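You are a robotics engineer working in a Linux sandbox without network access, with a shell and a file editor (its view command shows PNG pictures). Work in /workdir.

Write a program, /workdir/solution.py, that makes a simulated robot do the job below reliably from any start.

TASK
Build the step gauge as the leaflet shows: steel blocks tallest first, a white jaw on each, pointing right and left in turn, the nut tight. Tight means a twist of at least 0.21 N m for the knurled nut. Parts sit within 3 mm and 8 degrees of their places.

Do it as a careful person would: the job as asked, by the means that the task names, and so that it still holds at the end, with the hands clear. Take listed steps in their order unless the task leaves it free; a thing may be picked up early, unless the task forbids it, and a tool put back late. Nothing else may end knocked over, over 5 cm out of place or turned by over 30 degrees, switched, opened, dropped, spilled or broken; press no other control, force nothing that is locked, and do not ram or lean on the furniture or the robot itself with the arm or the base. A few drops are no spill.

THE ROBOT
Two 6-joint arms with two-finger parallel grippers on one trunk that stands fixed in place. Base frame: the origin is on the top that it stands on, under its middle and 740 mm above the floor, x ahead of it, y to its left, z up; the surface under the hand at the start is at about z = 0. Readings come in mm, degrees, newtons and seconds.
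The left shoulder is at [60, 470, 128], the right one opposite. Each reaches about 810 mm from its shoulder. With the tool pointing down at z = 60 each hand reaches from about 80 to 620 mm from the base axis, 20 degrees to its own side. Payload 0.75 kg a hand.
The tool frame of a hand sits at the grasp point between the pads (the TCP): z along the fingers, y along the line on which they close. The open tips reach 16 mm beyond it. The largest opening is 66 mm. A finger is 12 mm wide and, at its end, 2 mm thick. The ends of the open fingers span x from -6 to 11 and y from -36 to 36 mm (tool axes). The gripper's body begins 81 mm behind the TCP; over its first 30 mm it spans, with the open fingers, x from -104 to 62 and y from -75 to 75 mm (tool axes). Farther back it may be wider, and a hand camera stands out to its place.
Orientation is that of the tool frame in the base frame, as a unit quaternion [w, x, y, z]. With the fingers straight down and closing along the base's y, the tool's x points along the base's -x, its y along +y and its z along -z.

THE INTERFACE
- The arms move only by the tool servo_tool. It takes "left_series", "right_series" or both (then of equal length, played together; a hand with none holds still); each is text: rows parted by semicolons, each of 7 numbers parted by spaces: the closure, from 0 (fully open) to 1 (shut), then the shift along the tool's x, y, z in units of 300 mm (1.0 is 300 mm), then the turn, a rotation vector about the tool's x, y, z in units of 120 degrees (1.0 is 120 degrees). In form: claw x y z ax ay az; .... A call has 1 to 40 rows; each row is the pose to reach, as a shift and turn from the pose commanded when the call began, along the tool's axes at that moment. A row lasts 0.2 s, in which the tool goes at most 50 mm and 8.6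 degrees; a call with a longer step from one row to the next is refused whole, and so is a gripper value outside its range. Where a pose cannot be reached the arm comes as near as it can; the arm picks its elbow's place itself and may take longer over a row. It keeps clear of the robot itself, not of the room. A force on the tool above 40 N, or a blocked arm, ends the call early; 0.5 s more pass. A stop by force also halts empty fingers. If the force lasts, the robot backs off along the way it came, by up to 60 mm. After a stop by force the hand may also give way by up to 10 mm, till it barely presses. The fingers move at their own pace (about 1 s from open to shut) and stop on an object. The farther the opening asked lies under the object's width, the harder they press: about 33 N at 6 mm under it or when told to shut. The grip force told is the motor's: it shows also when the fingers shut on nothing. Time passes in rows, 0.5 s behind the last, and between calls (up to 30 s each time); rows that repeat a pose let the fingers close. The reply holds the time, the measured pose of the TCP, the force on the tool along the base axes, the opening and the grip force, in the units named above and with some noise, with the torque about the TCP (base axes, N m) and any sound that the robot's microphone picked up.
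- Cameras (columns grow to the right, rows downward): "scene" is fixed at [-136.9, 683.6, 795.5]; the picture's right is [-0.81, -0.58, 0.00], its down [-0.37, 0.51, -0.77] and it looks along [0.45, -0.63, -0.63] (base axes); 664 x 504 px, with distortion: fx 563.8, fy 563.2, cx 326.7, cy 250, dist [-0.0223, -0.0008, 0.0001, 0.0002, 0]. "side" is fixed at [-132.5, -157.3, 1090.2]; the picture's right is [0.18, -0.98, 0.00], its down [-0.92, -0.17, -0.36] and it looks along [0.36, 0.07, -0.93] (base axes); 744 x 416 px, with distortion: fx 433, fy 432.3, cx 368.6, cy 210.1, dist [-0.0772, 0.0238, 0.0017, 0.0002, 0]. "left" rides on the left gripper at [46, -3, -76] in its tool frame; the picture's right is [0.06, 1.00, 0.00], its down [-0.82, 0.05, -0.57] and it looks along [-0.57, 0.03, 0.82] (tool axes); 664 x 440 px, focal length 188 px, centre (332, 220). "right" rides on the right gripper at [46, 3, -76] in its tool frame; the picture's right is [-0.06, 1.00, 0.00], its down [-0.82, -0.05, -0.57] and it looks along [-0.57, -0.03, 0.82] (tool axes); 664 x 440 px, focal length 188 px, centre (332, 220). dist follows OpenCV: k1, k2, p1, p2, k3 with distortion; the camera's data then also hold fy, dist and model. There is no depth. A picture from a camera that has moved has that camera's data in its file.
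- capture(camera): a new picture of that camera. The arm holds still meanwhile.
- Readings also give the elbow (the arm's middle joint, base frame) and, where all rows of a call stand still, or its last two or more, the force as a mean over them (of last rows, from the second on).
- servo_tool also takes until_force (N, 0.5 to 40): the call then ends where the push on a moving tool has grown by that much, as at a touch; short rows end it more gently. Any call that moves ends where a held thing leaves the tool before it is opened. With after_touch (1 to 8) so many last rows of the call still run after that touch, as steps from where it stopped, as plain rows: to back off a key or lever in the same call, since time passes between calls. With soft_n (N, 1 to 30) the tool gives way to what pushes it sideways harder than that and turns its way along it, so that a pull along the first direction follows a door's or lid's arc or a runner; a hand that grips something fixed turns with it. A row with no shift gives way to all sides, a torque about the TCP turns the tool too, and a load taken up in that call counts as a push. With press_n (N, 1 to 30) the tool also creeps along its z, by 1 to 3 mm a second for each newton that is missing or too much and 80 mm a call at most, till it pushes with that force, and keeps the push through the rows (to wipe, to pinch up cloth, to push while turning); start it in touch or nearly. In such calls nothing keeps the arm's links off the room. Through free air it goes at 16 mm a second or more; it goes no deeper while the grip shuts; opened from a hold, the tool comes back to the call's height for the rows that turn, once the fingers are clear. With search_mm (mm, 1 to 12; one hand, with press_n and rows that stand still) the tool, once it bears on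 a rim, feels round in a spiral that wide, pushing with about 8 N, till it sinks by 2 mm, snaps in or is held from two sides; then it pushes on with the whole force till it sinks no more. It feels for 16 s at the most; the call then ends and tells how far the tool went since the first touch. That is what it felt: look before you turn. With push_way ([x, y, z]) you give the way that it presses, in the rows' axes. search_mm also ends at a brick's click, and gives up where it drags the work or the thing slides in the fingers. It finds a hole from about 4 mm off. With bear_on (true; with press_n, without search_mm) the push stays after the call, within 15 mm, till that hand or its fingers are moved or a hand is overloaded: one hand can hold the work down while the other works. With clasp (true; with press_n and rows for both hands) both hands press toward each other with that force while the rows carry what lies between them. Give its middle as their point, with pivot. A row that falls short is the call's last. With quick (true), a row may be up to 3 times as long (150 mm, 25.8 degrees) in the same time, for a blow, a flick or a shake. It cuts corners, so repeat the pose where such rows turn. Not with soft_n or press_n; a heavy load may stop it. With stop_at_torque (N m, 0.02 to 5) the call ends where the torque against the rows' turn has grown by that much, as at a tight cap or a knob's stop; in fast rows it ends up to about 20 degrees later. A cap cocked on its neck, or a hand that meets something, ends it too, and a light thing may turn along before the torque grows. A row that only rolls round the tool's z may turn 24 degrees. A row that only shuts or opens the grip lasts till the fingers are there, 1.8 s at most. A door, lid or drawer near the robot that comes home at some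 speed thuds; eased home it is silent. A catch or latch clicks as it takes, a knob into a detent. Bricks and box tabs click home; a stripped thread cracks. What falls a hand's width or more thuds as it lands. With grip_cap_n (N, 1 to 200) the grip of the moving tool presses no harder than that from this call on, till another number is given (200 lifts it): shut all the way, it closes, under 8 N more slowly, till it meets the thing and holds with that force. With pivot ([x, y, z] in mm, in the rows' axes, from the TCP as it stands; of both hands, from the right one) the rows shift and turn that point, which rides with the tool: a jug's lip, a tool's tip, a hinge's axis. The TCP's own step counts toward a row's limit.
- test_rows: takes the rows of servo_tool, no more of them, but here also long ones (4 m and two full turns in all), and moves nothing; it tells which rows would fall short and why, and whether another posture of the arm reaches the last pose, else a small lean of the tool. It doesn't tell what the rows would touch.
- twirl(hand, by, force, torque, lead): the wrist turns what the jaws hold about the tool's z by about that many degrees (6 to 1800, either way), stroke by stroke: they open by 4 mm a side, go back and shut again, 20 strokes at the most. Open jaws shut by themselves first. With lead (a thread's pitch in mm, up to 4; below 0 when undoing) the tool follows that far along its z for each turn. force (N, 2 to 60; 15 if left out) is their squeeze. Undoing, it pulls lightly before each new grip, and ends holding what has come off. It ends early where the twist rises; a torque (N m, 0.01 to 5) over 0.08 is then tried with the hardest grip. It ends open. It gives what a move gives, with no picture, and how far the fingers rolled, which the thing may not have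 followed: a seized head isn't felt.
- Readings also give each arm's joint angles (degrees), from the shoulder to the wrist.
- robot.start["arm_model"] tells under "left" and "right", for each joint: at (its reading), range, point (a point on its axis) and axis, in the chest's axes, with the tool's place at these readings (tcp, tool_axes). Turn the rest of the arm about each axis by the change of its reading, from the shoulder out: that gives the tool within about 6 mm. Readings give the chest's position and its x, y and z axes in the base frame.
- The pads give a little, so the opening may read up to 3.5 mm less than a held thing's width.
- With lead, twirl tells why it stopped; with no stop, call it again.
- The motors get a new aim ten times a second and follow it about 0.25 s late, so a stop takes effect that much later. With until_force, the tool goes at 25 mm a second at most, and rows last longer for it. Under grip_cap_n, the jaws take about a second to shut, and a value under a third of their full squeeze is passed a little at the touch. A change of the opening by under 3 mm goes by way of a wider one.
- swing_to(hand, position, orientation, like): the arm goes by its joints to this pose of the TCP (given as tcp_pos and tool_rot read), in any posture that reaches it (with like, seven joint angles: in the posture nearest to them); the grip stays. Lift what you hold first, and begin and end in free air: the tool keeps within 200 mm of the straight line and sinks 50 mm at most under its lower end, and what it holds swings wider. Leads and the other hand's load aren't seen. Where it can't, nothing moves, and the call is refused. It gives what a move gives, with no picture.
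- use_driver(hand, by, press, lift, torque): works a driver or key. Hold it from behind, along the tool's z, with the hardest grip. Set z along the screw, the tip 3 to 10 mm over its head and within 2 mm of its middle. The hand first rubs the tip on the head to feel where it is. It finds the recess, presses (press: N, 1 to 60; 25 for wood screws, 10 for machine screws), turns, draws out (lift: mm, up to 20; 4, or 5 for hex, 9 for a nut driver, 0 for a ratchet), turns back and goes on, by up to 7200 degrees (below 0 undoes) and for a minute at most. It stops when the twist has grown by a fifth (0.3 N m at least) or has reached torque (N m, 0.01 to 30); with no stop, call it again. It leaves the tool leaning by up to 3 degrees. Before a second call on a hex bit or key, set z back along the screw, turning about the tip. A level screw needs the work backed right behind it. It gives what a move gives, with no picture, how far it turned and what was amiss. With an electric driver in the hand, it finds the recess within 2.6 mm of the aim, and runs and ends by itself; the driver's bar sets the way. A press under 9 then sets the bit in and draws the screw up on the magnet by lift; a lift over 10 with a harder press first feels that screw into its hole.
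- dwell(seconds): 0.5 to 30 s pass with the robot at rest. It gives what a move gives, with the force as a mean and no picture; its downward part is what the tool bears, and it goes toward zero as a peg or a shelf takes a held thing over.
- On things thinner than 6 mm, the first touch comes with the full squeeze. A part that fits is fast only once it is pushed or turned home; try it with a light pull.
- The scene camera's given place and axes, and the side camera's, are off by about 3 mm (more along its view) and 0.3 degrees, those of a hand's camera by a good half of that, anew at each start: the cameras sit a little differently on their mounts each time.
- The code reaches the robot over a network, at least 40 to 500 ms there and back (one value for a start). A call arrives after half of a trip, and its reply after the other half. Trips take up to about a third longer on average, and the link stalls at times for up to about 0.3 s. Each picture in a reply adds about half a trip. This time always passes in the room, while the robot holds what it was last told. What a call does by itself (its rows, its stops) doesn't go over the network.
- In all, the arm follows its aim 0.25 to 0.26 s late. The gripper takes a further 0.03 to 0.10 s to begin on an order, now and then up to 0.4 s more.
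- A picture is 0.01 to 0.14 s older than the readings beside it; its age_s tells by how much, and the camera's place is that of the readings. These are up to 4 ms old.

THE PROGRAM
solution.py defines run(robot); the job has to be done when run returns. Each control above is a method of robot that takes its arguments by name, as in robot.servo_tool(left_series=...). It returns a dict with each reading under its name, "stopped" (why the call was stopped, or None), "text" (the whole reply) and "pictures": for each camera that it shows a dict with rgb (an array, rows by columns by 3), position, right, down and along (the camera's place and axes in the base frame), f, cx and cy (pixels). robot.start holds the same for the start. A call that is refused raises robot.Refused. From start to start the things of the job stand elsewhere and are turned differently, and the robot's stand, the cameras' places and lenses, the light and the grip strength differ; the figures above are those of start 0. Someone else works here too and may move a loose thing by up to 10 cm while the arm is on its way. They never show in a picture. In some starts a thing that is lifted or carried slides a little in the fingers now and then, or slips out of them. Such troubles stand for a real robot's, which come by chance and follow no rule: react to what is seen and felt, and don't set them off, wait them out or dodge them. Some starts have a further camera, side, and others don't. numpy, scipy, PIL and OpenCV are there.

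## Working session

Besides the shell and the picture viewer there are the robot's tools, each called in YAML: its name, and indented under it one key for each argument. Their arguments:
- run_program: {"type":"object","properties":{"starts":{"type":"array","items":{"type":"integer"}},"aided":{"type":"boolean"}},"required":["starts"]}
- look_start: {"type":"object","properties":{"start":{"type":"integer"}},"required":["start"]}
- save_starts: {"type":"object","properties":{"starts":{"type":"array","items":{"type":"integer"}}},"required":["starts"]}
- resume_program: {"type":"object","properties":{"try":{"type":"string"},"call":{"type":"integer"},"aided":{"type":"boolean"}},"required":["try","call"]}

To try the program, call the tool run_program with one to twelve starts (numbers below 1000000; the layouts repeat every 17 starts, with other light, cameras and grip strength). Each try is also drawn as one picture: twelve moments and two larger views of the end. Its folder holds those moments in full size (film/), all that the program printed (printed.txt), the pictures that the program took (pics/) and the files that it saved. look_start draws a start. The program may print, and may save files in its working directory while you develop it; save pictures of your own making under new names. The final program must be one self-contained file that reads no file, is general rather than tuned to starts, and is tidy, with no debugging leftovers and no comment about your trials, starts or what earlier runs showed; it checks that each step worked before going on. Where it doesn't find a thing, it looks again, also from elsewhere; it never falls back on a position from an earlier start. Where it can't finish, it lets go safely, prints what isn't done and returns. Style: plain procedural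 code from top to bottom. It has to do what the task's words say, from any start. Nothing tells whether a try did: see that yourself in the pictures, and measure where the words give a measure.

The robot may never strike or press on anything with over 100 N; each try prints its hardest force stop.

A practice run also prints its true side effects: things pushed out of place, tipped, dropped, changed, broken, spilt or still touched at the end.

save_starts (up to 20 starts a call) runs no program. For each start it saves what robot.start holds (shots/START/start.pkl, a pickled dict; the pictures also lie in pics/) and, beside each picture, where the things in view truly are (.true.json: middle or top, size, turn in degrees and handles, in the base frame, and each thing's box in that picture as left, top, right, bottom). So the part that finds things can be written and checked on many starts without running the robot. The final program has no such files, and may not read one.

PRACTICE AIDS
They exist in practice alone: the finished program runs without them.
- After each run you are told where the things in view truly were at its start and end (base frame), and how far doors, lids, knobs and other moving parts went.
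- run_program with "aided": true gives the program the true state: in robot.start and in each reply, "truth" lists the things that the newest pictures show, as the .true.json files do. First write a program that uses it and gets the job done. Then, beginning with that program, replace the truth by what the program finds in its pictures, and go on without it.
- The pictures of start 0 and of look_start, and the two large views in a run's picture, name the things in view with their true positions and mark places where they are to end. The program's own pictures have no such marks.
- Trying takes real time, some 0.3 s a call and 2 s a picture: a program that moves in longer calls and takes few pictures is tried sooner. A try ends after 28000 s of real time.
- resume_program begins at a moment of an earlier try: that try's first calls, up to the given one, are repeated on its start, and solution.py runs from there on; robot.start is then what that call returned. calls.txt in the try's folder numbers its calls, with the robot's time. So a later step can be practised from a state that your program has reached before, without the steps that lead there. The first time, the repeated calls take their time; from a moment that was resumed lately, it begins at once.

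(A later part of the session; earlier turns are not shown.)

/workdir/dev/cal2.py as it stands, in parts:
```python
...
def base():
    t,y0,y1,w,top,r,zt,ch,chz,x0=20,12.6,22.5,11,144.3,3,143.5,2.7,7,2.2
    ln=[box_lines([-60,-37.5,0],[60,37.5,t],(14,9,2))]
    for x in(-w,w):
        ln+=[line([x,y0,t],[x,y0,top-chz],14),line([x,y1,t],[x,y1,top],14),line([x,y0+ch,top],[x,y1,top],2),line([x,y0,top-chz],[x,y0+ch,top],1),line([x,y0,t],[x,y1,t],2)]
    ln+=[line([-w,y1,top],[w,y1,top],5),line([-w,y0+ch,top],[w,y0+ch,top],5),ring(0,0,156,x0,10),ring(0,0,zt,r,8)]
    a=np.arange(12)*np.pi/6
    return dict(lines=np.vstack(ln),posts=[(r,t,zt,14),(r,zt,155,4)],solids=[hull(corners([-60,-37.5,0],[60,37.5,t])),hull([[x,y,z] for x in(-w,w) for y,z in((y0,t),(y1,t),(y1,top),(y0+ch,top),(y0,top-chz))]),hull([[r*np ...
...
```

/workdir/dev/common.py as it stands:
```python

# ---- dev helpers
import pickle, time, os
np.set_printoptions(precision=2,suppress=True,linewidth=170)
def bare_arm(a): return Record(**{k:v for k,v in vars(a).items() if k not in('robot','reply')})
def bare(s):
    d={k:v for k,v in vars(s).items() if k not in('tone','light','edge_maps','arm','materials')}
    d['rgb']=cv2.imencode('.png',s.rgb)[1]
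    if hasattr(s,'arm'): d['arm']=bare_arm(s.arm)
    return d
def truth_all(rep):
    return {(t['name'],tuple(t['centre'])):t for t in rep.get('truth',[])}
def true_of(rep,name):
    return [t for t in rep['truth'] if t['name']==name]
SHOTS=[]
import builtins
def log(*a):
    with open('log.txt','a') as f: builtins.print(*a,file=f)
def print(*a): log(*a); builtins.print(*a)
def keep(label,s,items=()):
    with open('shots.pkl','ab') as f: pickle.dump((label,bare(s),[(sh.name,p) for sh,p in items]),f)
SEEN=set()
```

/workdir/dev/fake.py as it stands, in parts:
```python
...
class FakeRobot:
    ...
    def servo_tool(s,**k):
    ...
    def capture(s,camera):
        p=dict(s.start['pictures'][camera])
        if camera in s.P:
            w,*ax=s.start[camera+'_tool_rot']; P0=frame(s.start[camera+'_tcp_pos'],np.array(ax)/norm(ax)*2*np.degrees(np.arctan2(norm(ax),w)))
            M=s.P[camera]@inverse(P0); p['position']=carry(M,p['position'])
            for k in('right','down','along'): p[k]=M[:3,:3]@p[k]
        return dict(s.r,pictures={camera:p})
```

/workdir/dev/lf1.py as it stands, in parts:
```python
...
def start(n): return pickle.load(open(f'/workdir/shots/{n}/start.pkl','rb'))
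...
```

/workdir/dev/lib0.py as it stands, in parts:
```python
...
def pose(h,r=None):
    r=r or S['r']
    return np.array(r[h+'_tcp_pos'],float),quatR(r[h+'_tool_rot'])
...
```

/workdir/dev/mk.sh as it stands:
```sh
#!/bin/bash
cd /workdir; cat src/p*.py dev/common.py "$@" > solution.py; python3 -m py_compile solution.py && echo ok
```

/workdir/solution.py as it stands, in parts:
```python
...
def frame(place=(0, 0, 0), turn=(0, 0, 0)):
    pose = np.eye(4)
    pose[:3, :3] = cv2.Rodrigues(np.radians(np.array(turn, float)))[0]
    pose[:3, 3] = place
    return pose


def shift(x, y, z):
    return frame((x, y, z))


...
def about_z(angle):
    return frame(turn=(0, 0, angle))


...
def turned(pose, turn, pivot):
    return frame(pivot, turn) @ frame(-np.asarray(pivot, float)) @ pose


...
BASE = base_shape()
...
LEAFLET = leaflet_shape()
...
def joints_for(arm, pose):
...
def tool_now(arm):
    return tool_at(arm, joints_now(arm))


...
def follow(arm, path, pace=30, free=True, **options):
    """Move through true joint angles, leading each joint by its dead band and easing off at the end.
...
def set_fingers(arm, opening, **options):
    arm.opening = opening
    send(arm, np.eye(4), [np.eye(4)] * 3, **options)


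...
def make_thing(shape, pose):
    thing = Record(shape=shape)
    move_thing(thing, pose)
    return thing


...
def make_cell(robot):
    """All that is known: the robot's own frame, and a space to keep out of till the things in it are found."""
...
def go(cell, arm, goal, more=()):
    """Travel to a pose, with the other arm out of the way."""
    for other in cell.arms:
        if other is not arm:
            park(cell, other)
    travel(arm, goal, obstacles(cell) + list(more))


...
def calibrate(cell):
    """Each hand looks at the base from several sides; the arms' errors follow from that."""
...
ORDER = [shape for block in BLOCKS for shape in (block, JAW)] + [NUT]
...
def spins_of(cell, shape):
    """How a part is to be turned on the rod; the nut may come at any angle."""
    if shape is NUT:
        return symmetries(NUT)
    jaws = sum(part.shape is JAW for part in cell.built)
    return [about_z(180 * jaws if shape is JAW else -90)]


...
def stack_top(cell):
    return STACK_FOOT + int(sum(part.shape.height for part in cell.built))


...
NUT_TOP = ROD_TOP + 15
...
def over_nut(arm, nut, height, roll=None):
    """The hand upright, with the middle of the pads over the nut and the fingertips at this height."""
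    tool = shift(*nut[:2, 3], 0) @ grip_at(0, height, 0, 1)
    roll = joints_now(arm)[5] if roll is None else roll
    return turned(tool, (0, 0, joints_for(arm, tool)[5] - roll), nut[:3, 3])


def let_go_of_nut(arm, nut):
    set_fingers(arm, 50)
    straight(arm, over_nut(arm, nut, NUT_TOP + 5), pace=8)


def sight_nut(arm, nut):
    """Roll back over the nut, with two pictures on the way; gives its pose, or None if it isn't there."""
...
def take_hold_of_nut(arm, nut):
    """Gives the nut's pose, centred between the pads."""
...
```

View /workdir/runs/049_start133/film.png

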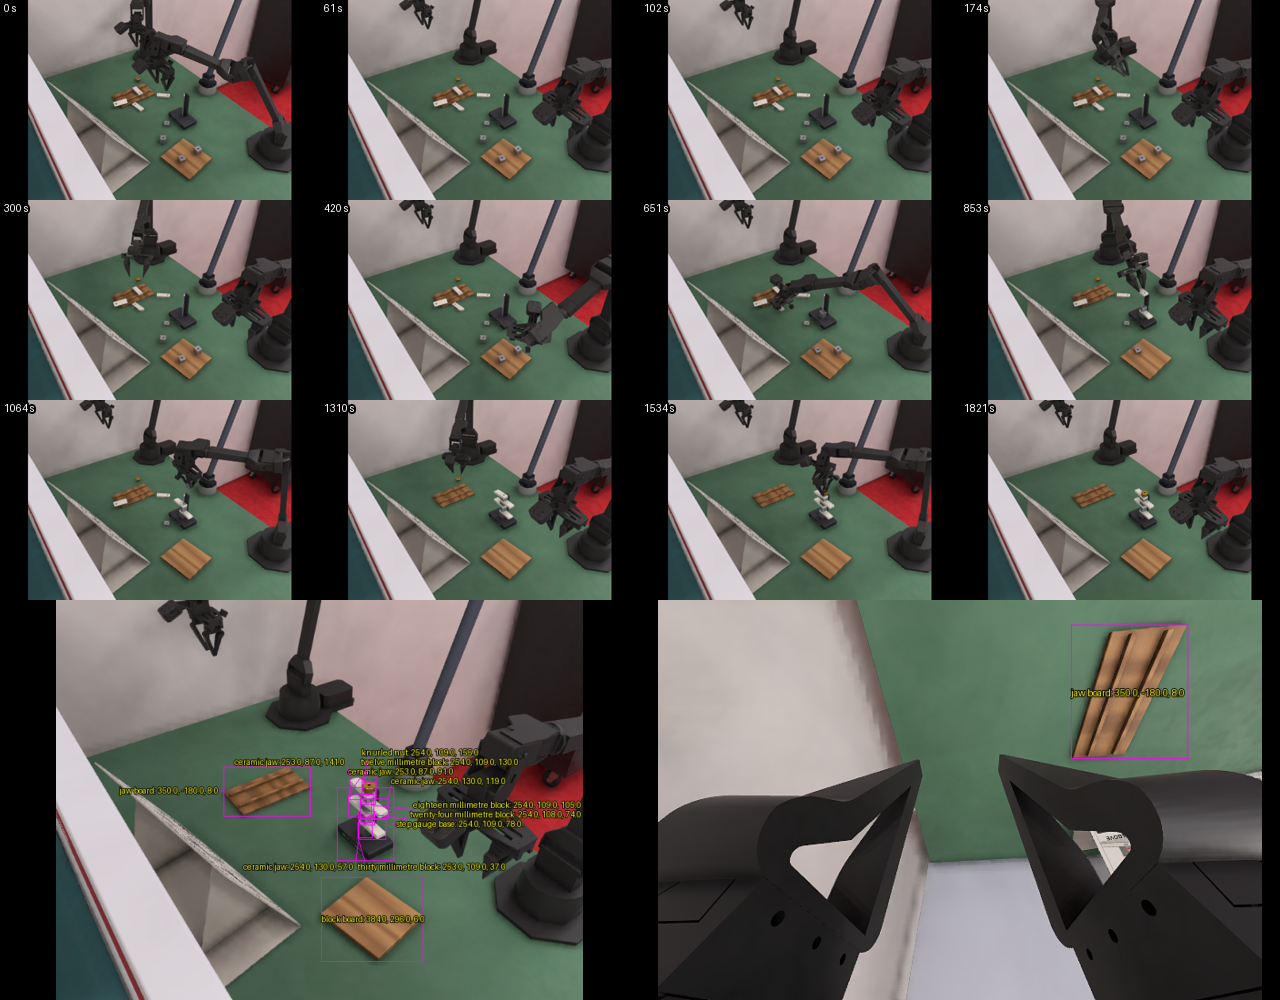

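```bash
cd /workdir && cat > dev/t_133.py <<'E'
def run(robot):
    robot.start['pictures']={n:robot.capture(camera=n)['pictures'][n] for n in('left','right','scene')}
    T=robot.capture(camera='scene')['truth']; b=[t for t in T if t['name'][-4:]=='base'][0]
    cell=make_cell(robot); base=shift(*b['centre'][:2],0)@about_z(b['yaw'])
    cell.base=make_thing(BASE,base); cell.leaflet=make_thing(LEAFLET,shift(647,45,0)@about_z(-79))
    for shape in ORDER: cell.built.append(make_thing(shape,base@shift(0,0,stack_top(cell))@spins_of(cell,shape)[0]))
    calibrate(cell); arm=cell.arms[0]; nut=frame(cell.built[-1].pose[:3,3])
    def yaw():
        T=robot.capture(camera=arm.name)['truth']+robot.capture(camera='scene')['truth']; y={t['name'][-3:]:t['yaw'] for t in T}
        return 'nut %.1f base %.1f'%(y.get('nut',np.nan),y.get('ase',np.nan))
    set_fingers(arm,50); go(cell,arm,over_nut(arm,nut,NUT_TOP+5,0)); P('begin',yaw())
    for T in (.18,.21,.24,.27):
        n=take_hold_of_nut(arm,sight_nut(arm,nut)); tool=tool_now(arm); arm.goal=arm.read; j=arm.read[5]; y0=yaw()
        path=[joints_for(arm,turned(tool,(0,0,-a/2),n[:3,3])) for a in range(1,60,1)]
        done=follow(arm,path[:37],free=False,stop_at_torque=T)
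        P('T',T,'stopped' if not done else 'ran on','rolled %.1f'%(arm.read[5]-j),'grip',arm.reply[arm.name+'_gripper_force'],y0,'->',yaw())
        let_go_of_nut(arm,n)
E
dev/mk.sh dev/t_133.py 2>&1; sed -i 's/^def run(robot):\n    robot.start/&/' solution.py; echo 'P=builtins.print' >> solution.py; tail -3 solution.py | cut -c1-80
```

```text
ok
        P('T',T,'stopped' if not done else 'ran on','rolled %.1f'%(arm.read[5]-j
        let_go_of_nut(arm,n)
P=builtins.print
```

resume_program:
  try: "049_start133"
  call: 764
  aided: true

```text
start 133: the program ran to its end; ended at 2033 s after 101 calls; force stops 0; side effects: none; picture: runs/050_start133/film.png
truly, at the start (base frame, mm): step gauge base middle [254.0, 108.0, 78.0], turned 90.0 degrees; thirty millimetre block middle [408.0, 170.0, 15.0], turned -127.0 degrees; ceramic jaw middle [224.0, -87.0, 5.0], turned -41.0 degrees; twenty-four millimetre block middle [330.0, 303.0, 24.0], turned 86.0 degrees; ceramic jaw middle [325.0, -180.0, 21.0], turned -90.0 degrees; eighteen millimetre block middle [409.0, 299.0, 21.0], turned 166.0 degrees; ceramic jaw middle [380.0, -84.0, 5.0], turned 99.0 degrees; twelve millimetre block middle [332.0, 93.0, 6.0], turned 51.0 degrees; ceramic jaw middle [444.0, -146.0, 19.0], turned 171.0 degrees; knurled nut middle [261.0, -283.0, 9.0], turned 165.0 degrees; jaw board middle [350.0, -180.0, 8.0], turned -90.0 degrees; block board middle [384.0, 296.0, 6.0], turned -79.0 degrees; step gauge leaflet middle [647.0, 45.0, 133.0], turned -79.0 degrees
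truly, at the end (base frame, mm): step gauge base middle [254.0, 109.0, 78.0], turned 90.0 degrees; thirty millimetre block middle [253.0, 109.0, 37.0], turned -1.0 degrees; ceramic jaw middle [254.0, 130.0, 119.0], turned 89.0 degrees; twenty-four millimetre block middle [254.0, 108.0, 74.0], turned -1.0 degrees; ceramic jaw middle [253.0, 87.0, 91.0], turned -91.0 degrees; eighteen millimetre block middle [254.0, 109.0, 105.0], turned -91.0 degrees; ceramic jaw middle [254.0, 130.0, 57.0], turned 89.0 degrees; twelve millimetre block middle [254.0, 109.0, 130.0], turned -3.0 degrees; ceramic jaw middle [253.0, 87.0, 141.0], turned -93.0 degrees; knurled nut middle [254.0, 109.0, 155.0], turned -73.0 degrees; block board middle [384.0, 296.0, 6.0], turned -79.0 degrees; jaw board middle [350.0, -180.0, 8.0], turned -90.0 degrees; step gauge leaflet middle [647.0, 45.0, 133.0], turned -79.0 degrees
begin nut -71.0 base 90.0
T 0.18 stopped rolled 0.3 grip 21.4 nut -71.0 base 90.0 -> nut -71.0 base 90.0
T 0.21 stopped rolled 0.3 grip 21.1 nut -71.0 base 90.0 -> nut -71.0 base 90.0
T 0.24 ran on rolled 19.1 grip 20.8 nut -71.0 base 90.0 -> nut -72.0 base 90.0
T 0.27 ran on rolled 18.3 grip 21.1 nut -72.0 base 90.0 -> nut -73.0 base 90.0
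```

```bash
cd /workdir && cat > solution.py <<'E'
def run(robot):
    rows=";".join(["1 0 0 0 0 0 0"]*8)
    r=robot.servo_tool(left_series=rows,right_series=rows); a=(r['left_gripper_force'],r['right_gripper_force'])
    r=robot.dwell(seconds=30); b=(r['left_gripper_force'],r['right_gripper_force'])
    r=robot.servo_tool(left_series=rows,right_series=rows,grip_cap_n=200); c=(r['left_gripper_force'],r['right_gripper_force'])
    print('GRIP',a,b,c)
E
```

```text
(no output)
```

```bash
cd /workdir; cat solution.py; echo ------; cat src/p9_nut.py; echo -----; cat src/p9_z_job.py; ls dev src; ls -d runs/* 2>/dev/null | tail -5; ls
```

```text
def run(robot):
    rows=";".join(["1 0 0 0 0 0 0"]*8)
    r=robot.servo_tool(left_series=rows,right_series=rows); a=(r['left_gripper_force'],r['right_gripper_force'])
    r=robot.dwell(seconds=30); b=(r['left_gripper_force'],r['right_gripper_force'])
    r=robot.servo_tool(left_series=rows,right_series=rows,grip_cap_n=200); c=(r['left_gripper_force'],r['right_gripper_force'])
    print('GRIP',a,b,c)
------


# ---------------------------------------------------------------- the nut

TIGHT, ENOUGH = 0.33, 0.25  # N m at the wrist, aimed for and least: the 0.21 asked for, plus the wrist's friction
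ROLL_END = 152
NUT_TOP = ROD_TOP + 15
NUT_SEAT = STACK_FOOT + sum(shape.height for shape in ORDER[:-1])


def roll_to(arm, angle):
    """Roll the wrist alone."""
    by = angle - arm.read[5]
    count = int(abs(by) / 22) + 1
    rows = [about_z(by * (k + 1) / count) for k in range(count)]
    send(arm, np.eye(4), rows + rows[-1:] * 2)
    arm.goal = arm.read


def turn_nut(arm, nut, by, **options):
    """Turn the held nut clockwise about its own axis."""
    tool, arm.goal = tool_now(arm), arm.read
    angles = np.linspace(0, by, int(abs(by) / 18) + 2)[1:]
    path = [joints_for(arm, turned(tool, (0, 0, -angle), nut[:3, 3])) for angle in angles]
    return follow(arm, path, free=False, **options)


def can_turn_on(arm, nut, least_width):
    """The wrist has room left, the nut isn't creeping out of the pads, and the hand isn't dragging the gauge."""
    drift = norm((tool_now(arm) @ arm.hold - nut)[:2, 3])
    return arm.read[5] < ROLL_END - 8 and arm.width > least_width and drift < 3


def run_down(arm, nut):
    """One stroke; True if the nut still runs freely."""
    least_width = arm.width - 0.8
    while can_turn_on(arm, nut, least_width):
        if not turn_nut(arm, nut, min(76, ROLL_END - arm.read[5]), stop_at_torque=0.1):
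            log('     stop J6 %.0f'%arm.read[5],arm.reply[arm.name+'_moment'][2],arm.reply['stopped']) #DEV
            return False
        log('     J6 %.0f'%arm.read[5],(tool_now(arm)@arm.hold-nut)[:3,3].round(1),arm.width,arm.reply[arm.name+'_moment'][2],arm.reply[arm.name+'_force']) #DEV
    return True


def draw_tight(arm, nut):
    """Turn on in small steps till the nut is tight or the pads slip; gives the highest twist of two in a row."""
    least_width, twists, best = arm.width - 1.5, [0], 0
    while best < TIGHT and len(twists) < 18 and sum(twist > 0.24 for twist in twists) < 7:
        if not can_turn_on(arm, nut, least_width):
            break
        turn_nut(arm, nut, 6)
        twists.append(arm.reply[arm.name + "_moment"][2])
        best = max(best, np.mean(twists[-2:]))
    log('   twists',np.array(twists[1:]),'J6 %.0f'%arm.read[5],(tool_now(arm)@arm.hold-nut)[:3,3].round(1),arm.width) #DEV
    turn_nut(arm, nut, -2)
    return best


def over_nut(arm, nut, height, roll=None):
    """The hand upright, with the middle of the pads over the nut and the fingertips at this height."""
    tool = shift(*nut[:2, 3], 0) @ grip_at(0, height, 0, 1)
    roll = joints_now(arm)[5] if roll is None else roll
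    return turned(tool, (0, 0, joints_for(arm, tool)[5] - roll), nut[:3, 3])


def let_go_of_nut(arm, nut):
    set_fingers(arm, 50)
    straight(arm, over_nut(arm, nut, NUT_TOP + 5), pace=8)


def sight_nut(arm, nut):
    """Roll back over the nut, with two pictures on the way; gives its pose, or None if it isn't there."""
    shots, steps = [], np.arange(-12, 12.1, 1.5)
    for angle in (90 - ROLL_END, -ROLL_END):
        roll_to(arm, angle)
        shots.append(look(arm))
    start, _ = scan(shots, NUT, nut, grid(steps, steps, range(-6, 7, 2)))
    pose, score = fit(shots, NUT, start, 0.5, 4, reaches=(4, 3, 2, 1.5, 1, 1))
    log('   nut %.2f'%score,(pose-nut)[:2,3].round(1),'z %.1f'%pose[2,3],'t',arm.reply['t']); [keep('nut',s,[(NUT,pose),(NUT,nut)]) for s in shots] #DEV
    return frame(pose[:3, 3]) if score > 0.5 else None


def take_hold_of_nut(arm, nut):
    """Gives the nut's pose, centred between the pads."""
    tool = over_nut(arm, nut, nut[2, 3] + 6)
    straight(arm, over_nut(arm, nut, NUT_TOP + 3), pace=8)
    straight(arm, tool, pace=6)
    settle(arm, tool, within=1.3)
    set_fingers(arm, 0)
    arm.hold = inverse(tool_now(arm)) @ nut
    log('     hold',arm.hold[:3,3].round(1),arm.width) #DEV
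    if not 23 < arm.width < 30:
        raise Trouble("the fingers have missed the nut")
    arm.hold[1, 3] = 0
    return tool_now(arm) @ arm.hold


def spin_for_roll(cell, arm, roll):
    """How to turn the held nut over the rod so that the wrist stands near this roll."""
    def cost(spin):
        tool = cell.base.pose @ shift(0, 0, ROD_TOP) @ spin @ inverse(arm.hold)
        return abs(joints_for(arm, tool)[5] - roll) + rod_cost(arm, tool, obstacles(cell), NUT, ROD_TOP)[0]

    return min(symmetries(NUT), key=cost)


def is_fast(arm):
    """Try the held thing with a light pull."""
    tool = tool_now(arm)
    straight(arm, shift(0, 0, 7) @ tool, pace=3)
    rise = (tool_now(arm) - tool)[2, 3]
    log('   pull %.1f'%rise,arm.reply[arm.name+'_force']) #DEV
    if rise < 3:
        straight(arm, tool, pace=4, free=False)
    return rise < 3


def start_nut(cell, arm):
    """Set the nut on the rod's tip and turn it till the thread has taken it."""
    for roll in (-100, -10, -55):
        base = find_tip(cell, arm, spin_for_roll(cell, arm, roll))
        nut = frame((tool_now(arm) @ arm.hold)[:3, 3])
        run_down(arm, nut)
        if is_fast(arm):
            arm.load = None
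            let_go_of_nut(arm, nut)
            return
        lift_off(arm, base)
    raise Trouble("the thread does not take the nut")


def work_nut(cell):
    """One stroke: look at the nut, take hold, run it down or draw it tight, and let go."""
    arm, nut = cell.placer, cell.built[-1]
    if norm((tool_now(arm) - over_nut(arm, nut.pose, NUT_TOP + 5))[:3, 3]) > 12:
        set_fingers(arm, 50)
        go(cell, arm, over_nut(arm, nut.pose, NUT_TOP + 5, 0))
    pose = sight_nut(arm, nut.pose)
    if pose is None:
        cell.built.pop()
        cell.unchecked, cell.twists = True, []
        raise Trouble("the nut is not to be seen from above")
    move_thing(nut, pose)
    pose = take_hold_of_nut(arm, pose)
    if (cell.twists or not run_down(arm, pose)) and pose[2, 3] < NUT_SEAT + 4.5:
        twist = draw_tight(arm, pose)
        if twist > 0.17:
            cell.twists.append(twist)
    let_go_of_nut(arm, pose)
-----


# ---------------------------------------------------------------- the job

def map_table(cell):
    """Find the base, learn the arms' errors from it, then find all else."""
    shots = survey(cell)
    find_leaflet(cell, shots)
    find_base(cell, shots)
    calibrate(cell)
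    for shot in shots:
        place_shot(shot)
    for s in shots: keep('survey',s) #DEV
    find_leaflet(cell, shots)
    find_boards(cell, shots)
    cell.mapped = True
    take_stock(cell, shots)


def bring(cell, parts):
    """Take one of the parts to the rod, or to a spot from where it is handier."""
    plan = plan_for(cell, parts)
    if plan is None:
        if cheapest(pick_options(cell, parts[0])):
            cell.parts, cell.mapped = [], False
        else:
            nudge(cell, parts[0])
        raise Trouble(f"no grip is found that brings the {parts[0].shape.name} to the rod")
    arm = plan.pick.arm
    g=plan.pick.grip; log('PLAN t%d'%max(a.reply['t'] for a in cell.arms),parts[0].shape.name,plan.pick.part.middle.round(),arm.name,'lean',round(heading((-g[2,2],-g[0,2]))),'flip',int(g[0,0]>0),'cost %.0f'%plan.cost,'open',plan.pick.opening,'relay %s'%plan.spot[:2,3].round() if plan.rod is None else 'drop %d'%plan.rod.drop) #DEV
    cell.failed.append((arm.name, plan.pick.kind))
    pick_up(cell, plan.pick)
    cell.placer, cell.unchecked = arm, plan.rod is not None
    if plan.rod is None:
        put_down(cell, arm, plan.spot)
    elif arm.load is NUT:
        start_nut(cell, arm)
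    else:
        put_on_rod(cell, arm, plan.rod.spin)
    cell.failed.pop()


def next_move(cell):
    shape = ORDER[len(cell.built)] if len(cell.built) < len(ORDER) else None
    loaded = [arm for arm in cell.arms if arm.load is not None]
    parts = [part for part in cell.parts if part.shape is shape]
    if loaded:
        set_aside(cell, loaded[0])
    elif not cell.mapped:
        map_table(cell)
    elif shape is None:
        work_nut(cell)
    elif cell.unchecked:
        check_stack(cell, shape)
    elif cell.stale or not parts:
        take_stock(cell, survey(cell))
    else:
        bring(cell, parts)


def back_off(cell):
    """Raise each hand straight up from whatever it is near."""
    for arm in cell.arms:
        if arm.load is None and arm.opening < 30:
            set_fingers(arm, 40)
        tool = tool_now(arm)
        height = ROD_TOP + 50 if norm((tool - cell.base.pose)[:2, 3]) < 80 else 80
        if tool[2, 3] < height:
            straight(arm, shift(0, 0, height - tool[2, 3]) @ tool, pace=8, free=False)


def build(cell):
    """Work on till the nut is tight or the pads can give no more; after a setback, go on from how things stand."""
    moves_left = [20] * len(ORDER) + [36]
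    while max(cell.twists, default=0) < TIGHT and len(cell.twists) < 3:
        moves_left[len(cell.built)] -= 1
        if min(moves_left) < 0:
            raise Trouble("no try gets any further")
        try:
            next_move(cell)
        except (Trouble, cell.robot.Refused) as trouble:
            print(f"Trying again: {trouble}.")
            back_off(cell)


def clear_hands(cell):
    for arm in cell.arms:
        if arm.load is not None:
            set_aside(cell, arm)
        park(cell, arm)


def run(robot):
    cell = make_cell(robot)
    try:
        rise_home(cell)
        build(cell)
    except (Trouble, robot.Refused) as trouble:
        print(f"Stopped: {trouble}.")
    try:
        clear_hands(cell)
    except (Trouble, robot.Refused) as trouble:
        print(f"The hands are not back: {trouble}.")
    twist = max(cell.twists, default=0)
    if len(cell.built) < len(ORDER):
        print("Not put on: " + ", ".join(shape.name for shape in ORDER[len(cell.built):]) + ".")
    elif twist < ENOUGH:
        print(f"The nut may not be tight: the wrist felt only {twist:.2f} N m.")
    else:
        print(f"The step gauge is built; the wrist felt {twist:.2f} N m at the nut.")
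    log('END t%d cpu %d'%(max(a.reply['t'] for a in cell.arms),time.process_time()),'MB',__import__('resource').getrusage(0).ru_maxrss//1024) #DEV
dev:
__pycache__
al1.py
base2.py
bias1.py
brief.sh
cal1.py
cal2.pkl
cal2.py
cal3.py
cal4.py
cal5.py
cal6.py
cal7.py
col1.py
common.py
d1.py
d2.py
ed.py
fake.py
final.sh
final_049.py
findcall.py
fitbase.py
fitfing.py
full_032.py
full_042.py
full_043.py
full_046.py
full_047.py
h1.py
h2.py
h3.py
hov.py
id1.py
id2.py
id3.py
id4.py
j116.pkl
kin0.py
layouts.py
lf1.py
lib0.py
load.py
meas1.py
mk.sh
o1.txt
plan1.py
plan2.py
q105.py
q108.py
q113.py
q113b.py
q116.py
qblk.py
qblk2.py
s1.pkl
s2.pkl
self1.py
self2.py
sheet.py
sheet_scene0.png
sheet_scene1.png
sheet_scene2.png
sheet_side0.png
sheet_side1.png
sheet_side2.png
show1.py
showshots.py
stk.py
sv1.py
sv2.py
t1.py
t2.py
t3.py
t4.py
t5.py
t_113.py
t_133.py
t_62.py
t_66.py
t_85.py
t_cal.py
t_ins.py
t_jam.py
t_lib.py
t_map.py
t_phys.py
t_probe.py
t_roll.py
t_self.py
t_settle.py
t_sv.py
t_text.py
t_told.py
tile.py
tilt1.py
v.png
v2.png
vis0.py

src:
p1_geom.py
p2_arm.py
p3_see.py
p4_plan.py
p5_cal.py
p6_a_survey.py
p6_b_find.py
p7_grip.py
p8_act.py
p9_nut.py
p9_z_job.py
runs/049_start132
runs/049_start133
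runs/049_start134
runs/049_start135
runs/050_start133
__pycache__
dev
pics
runs
shots
solution.py
src
start0
```

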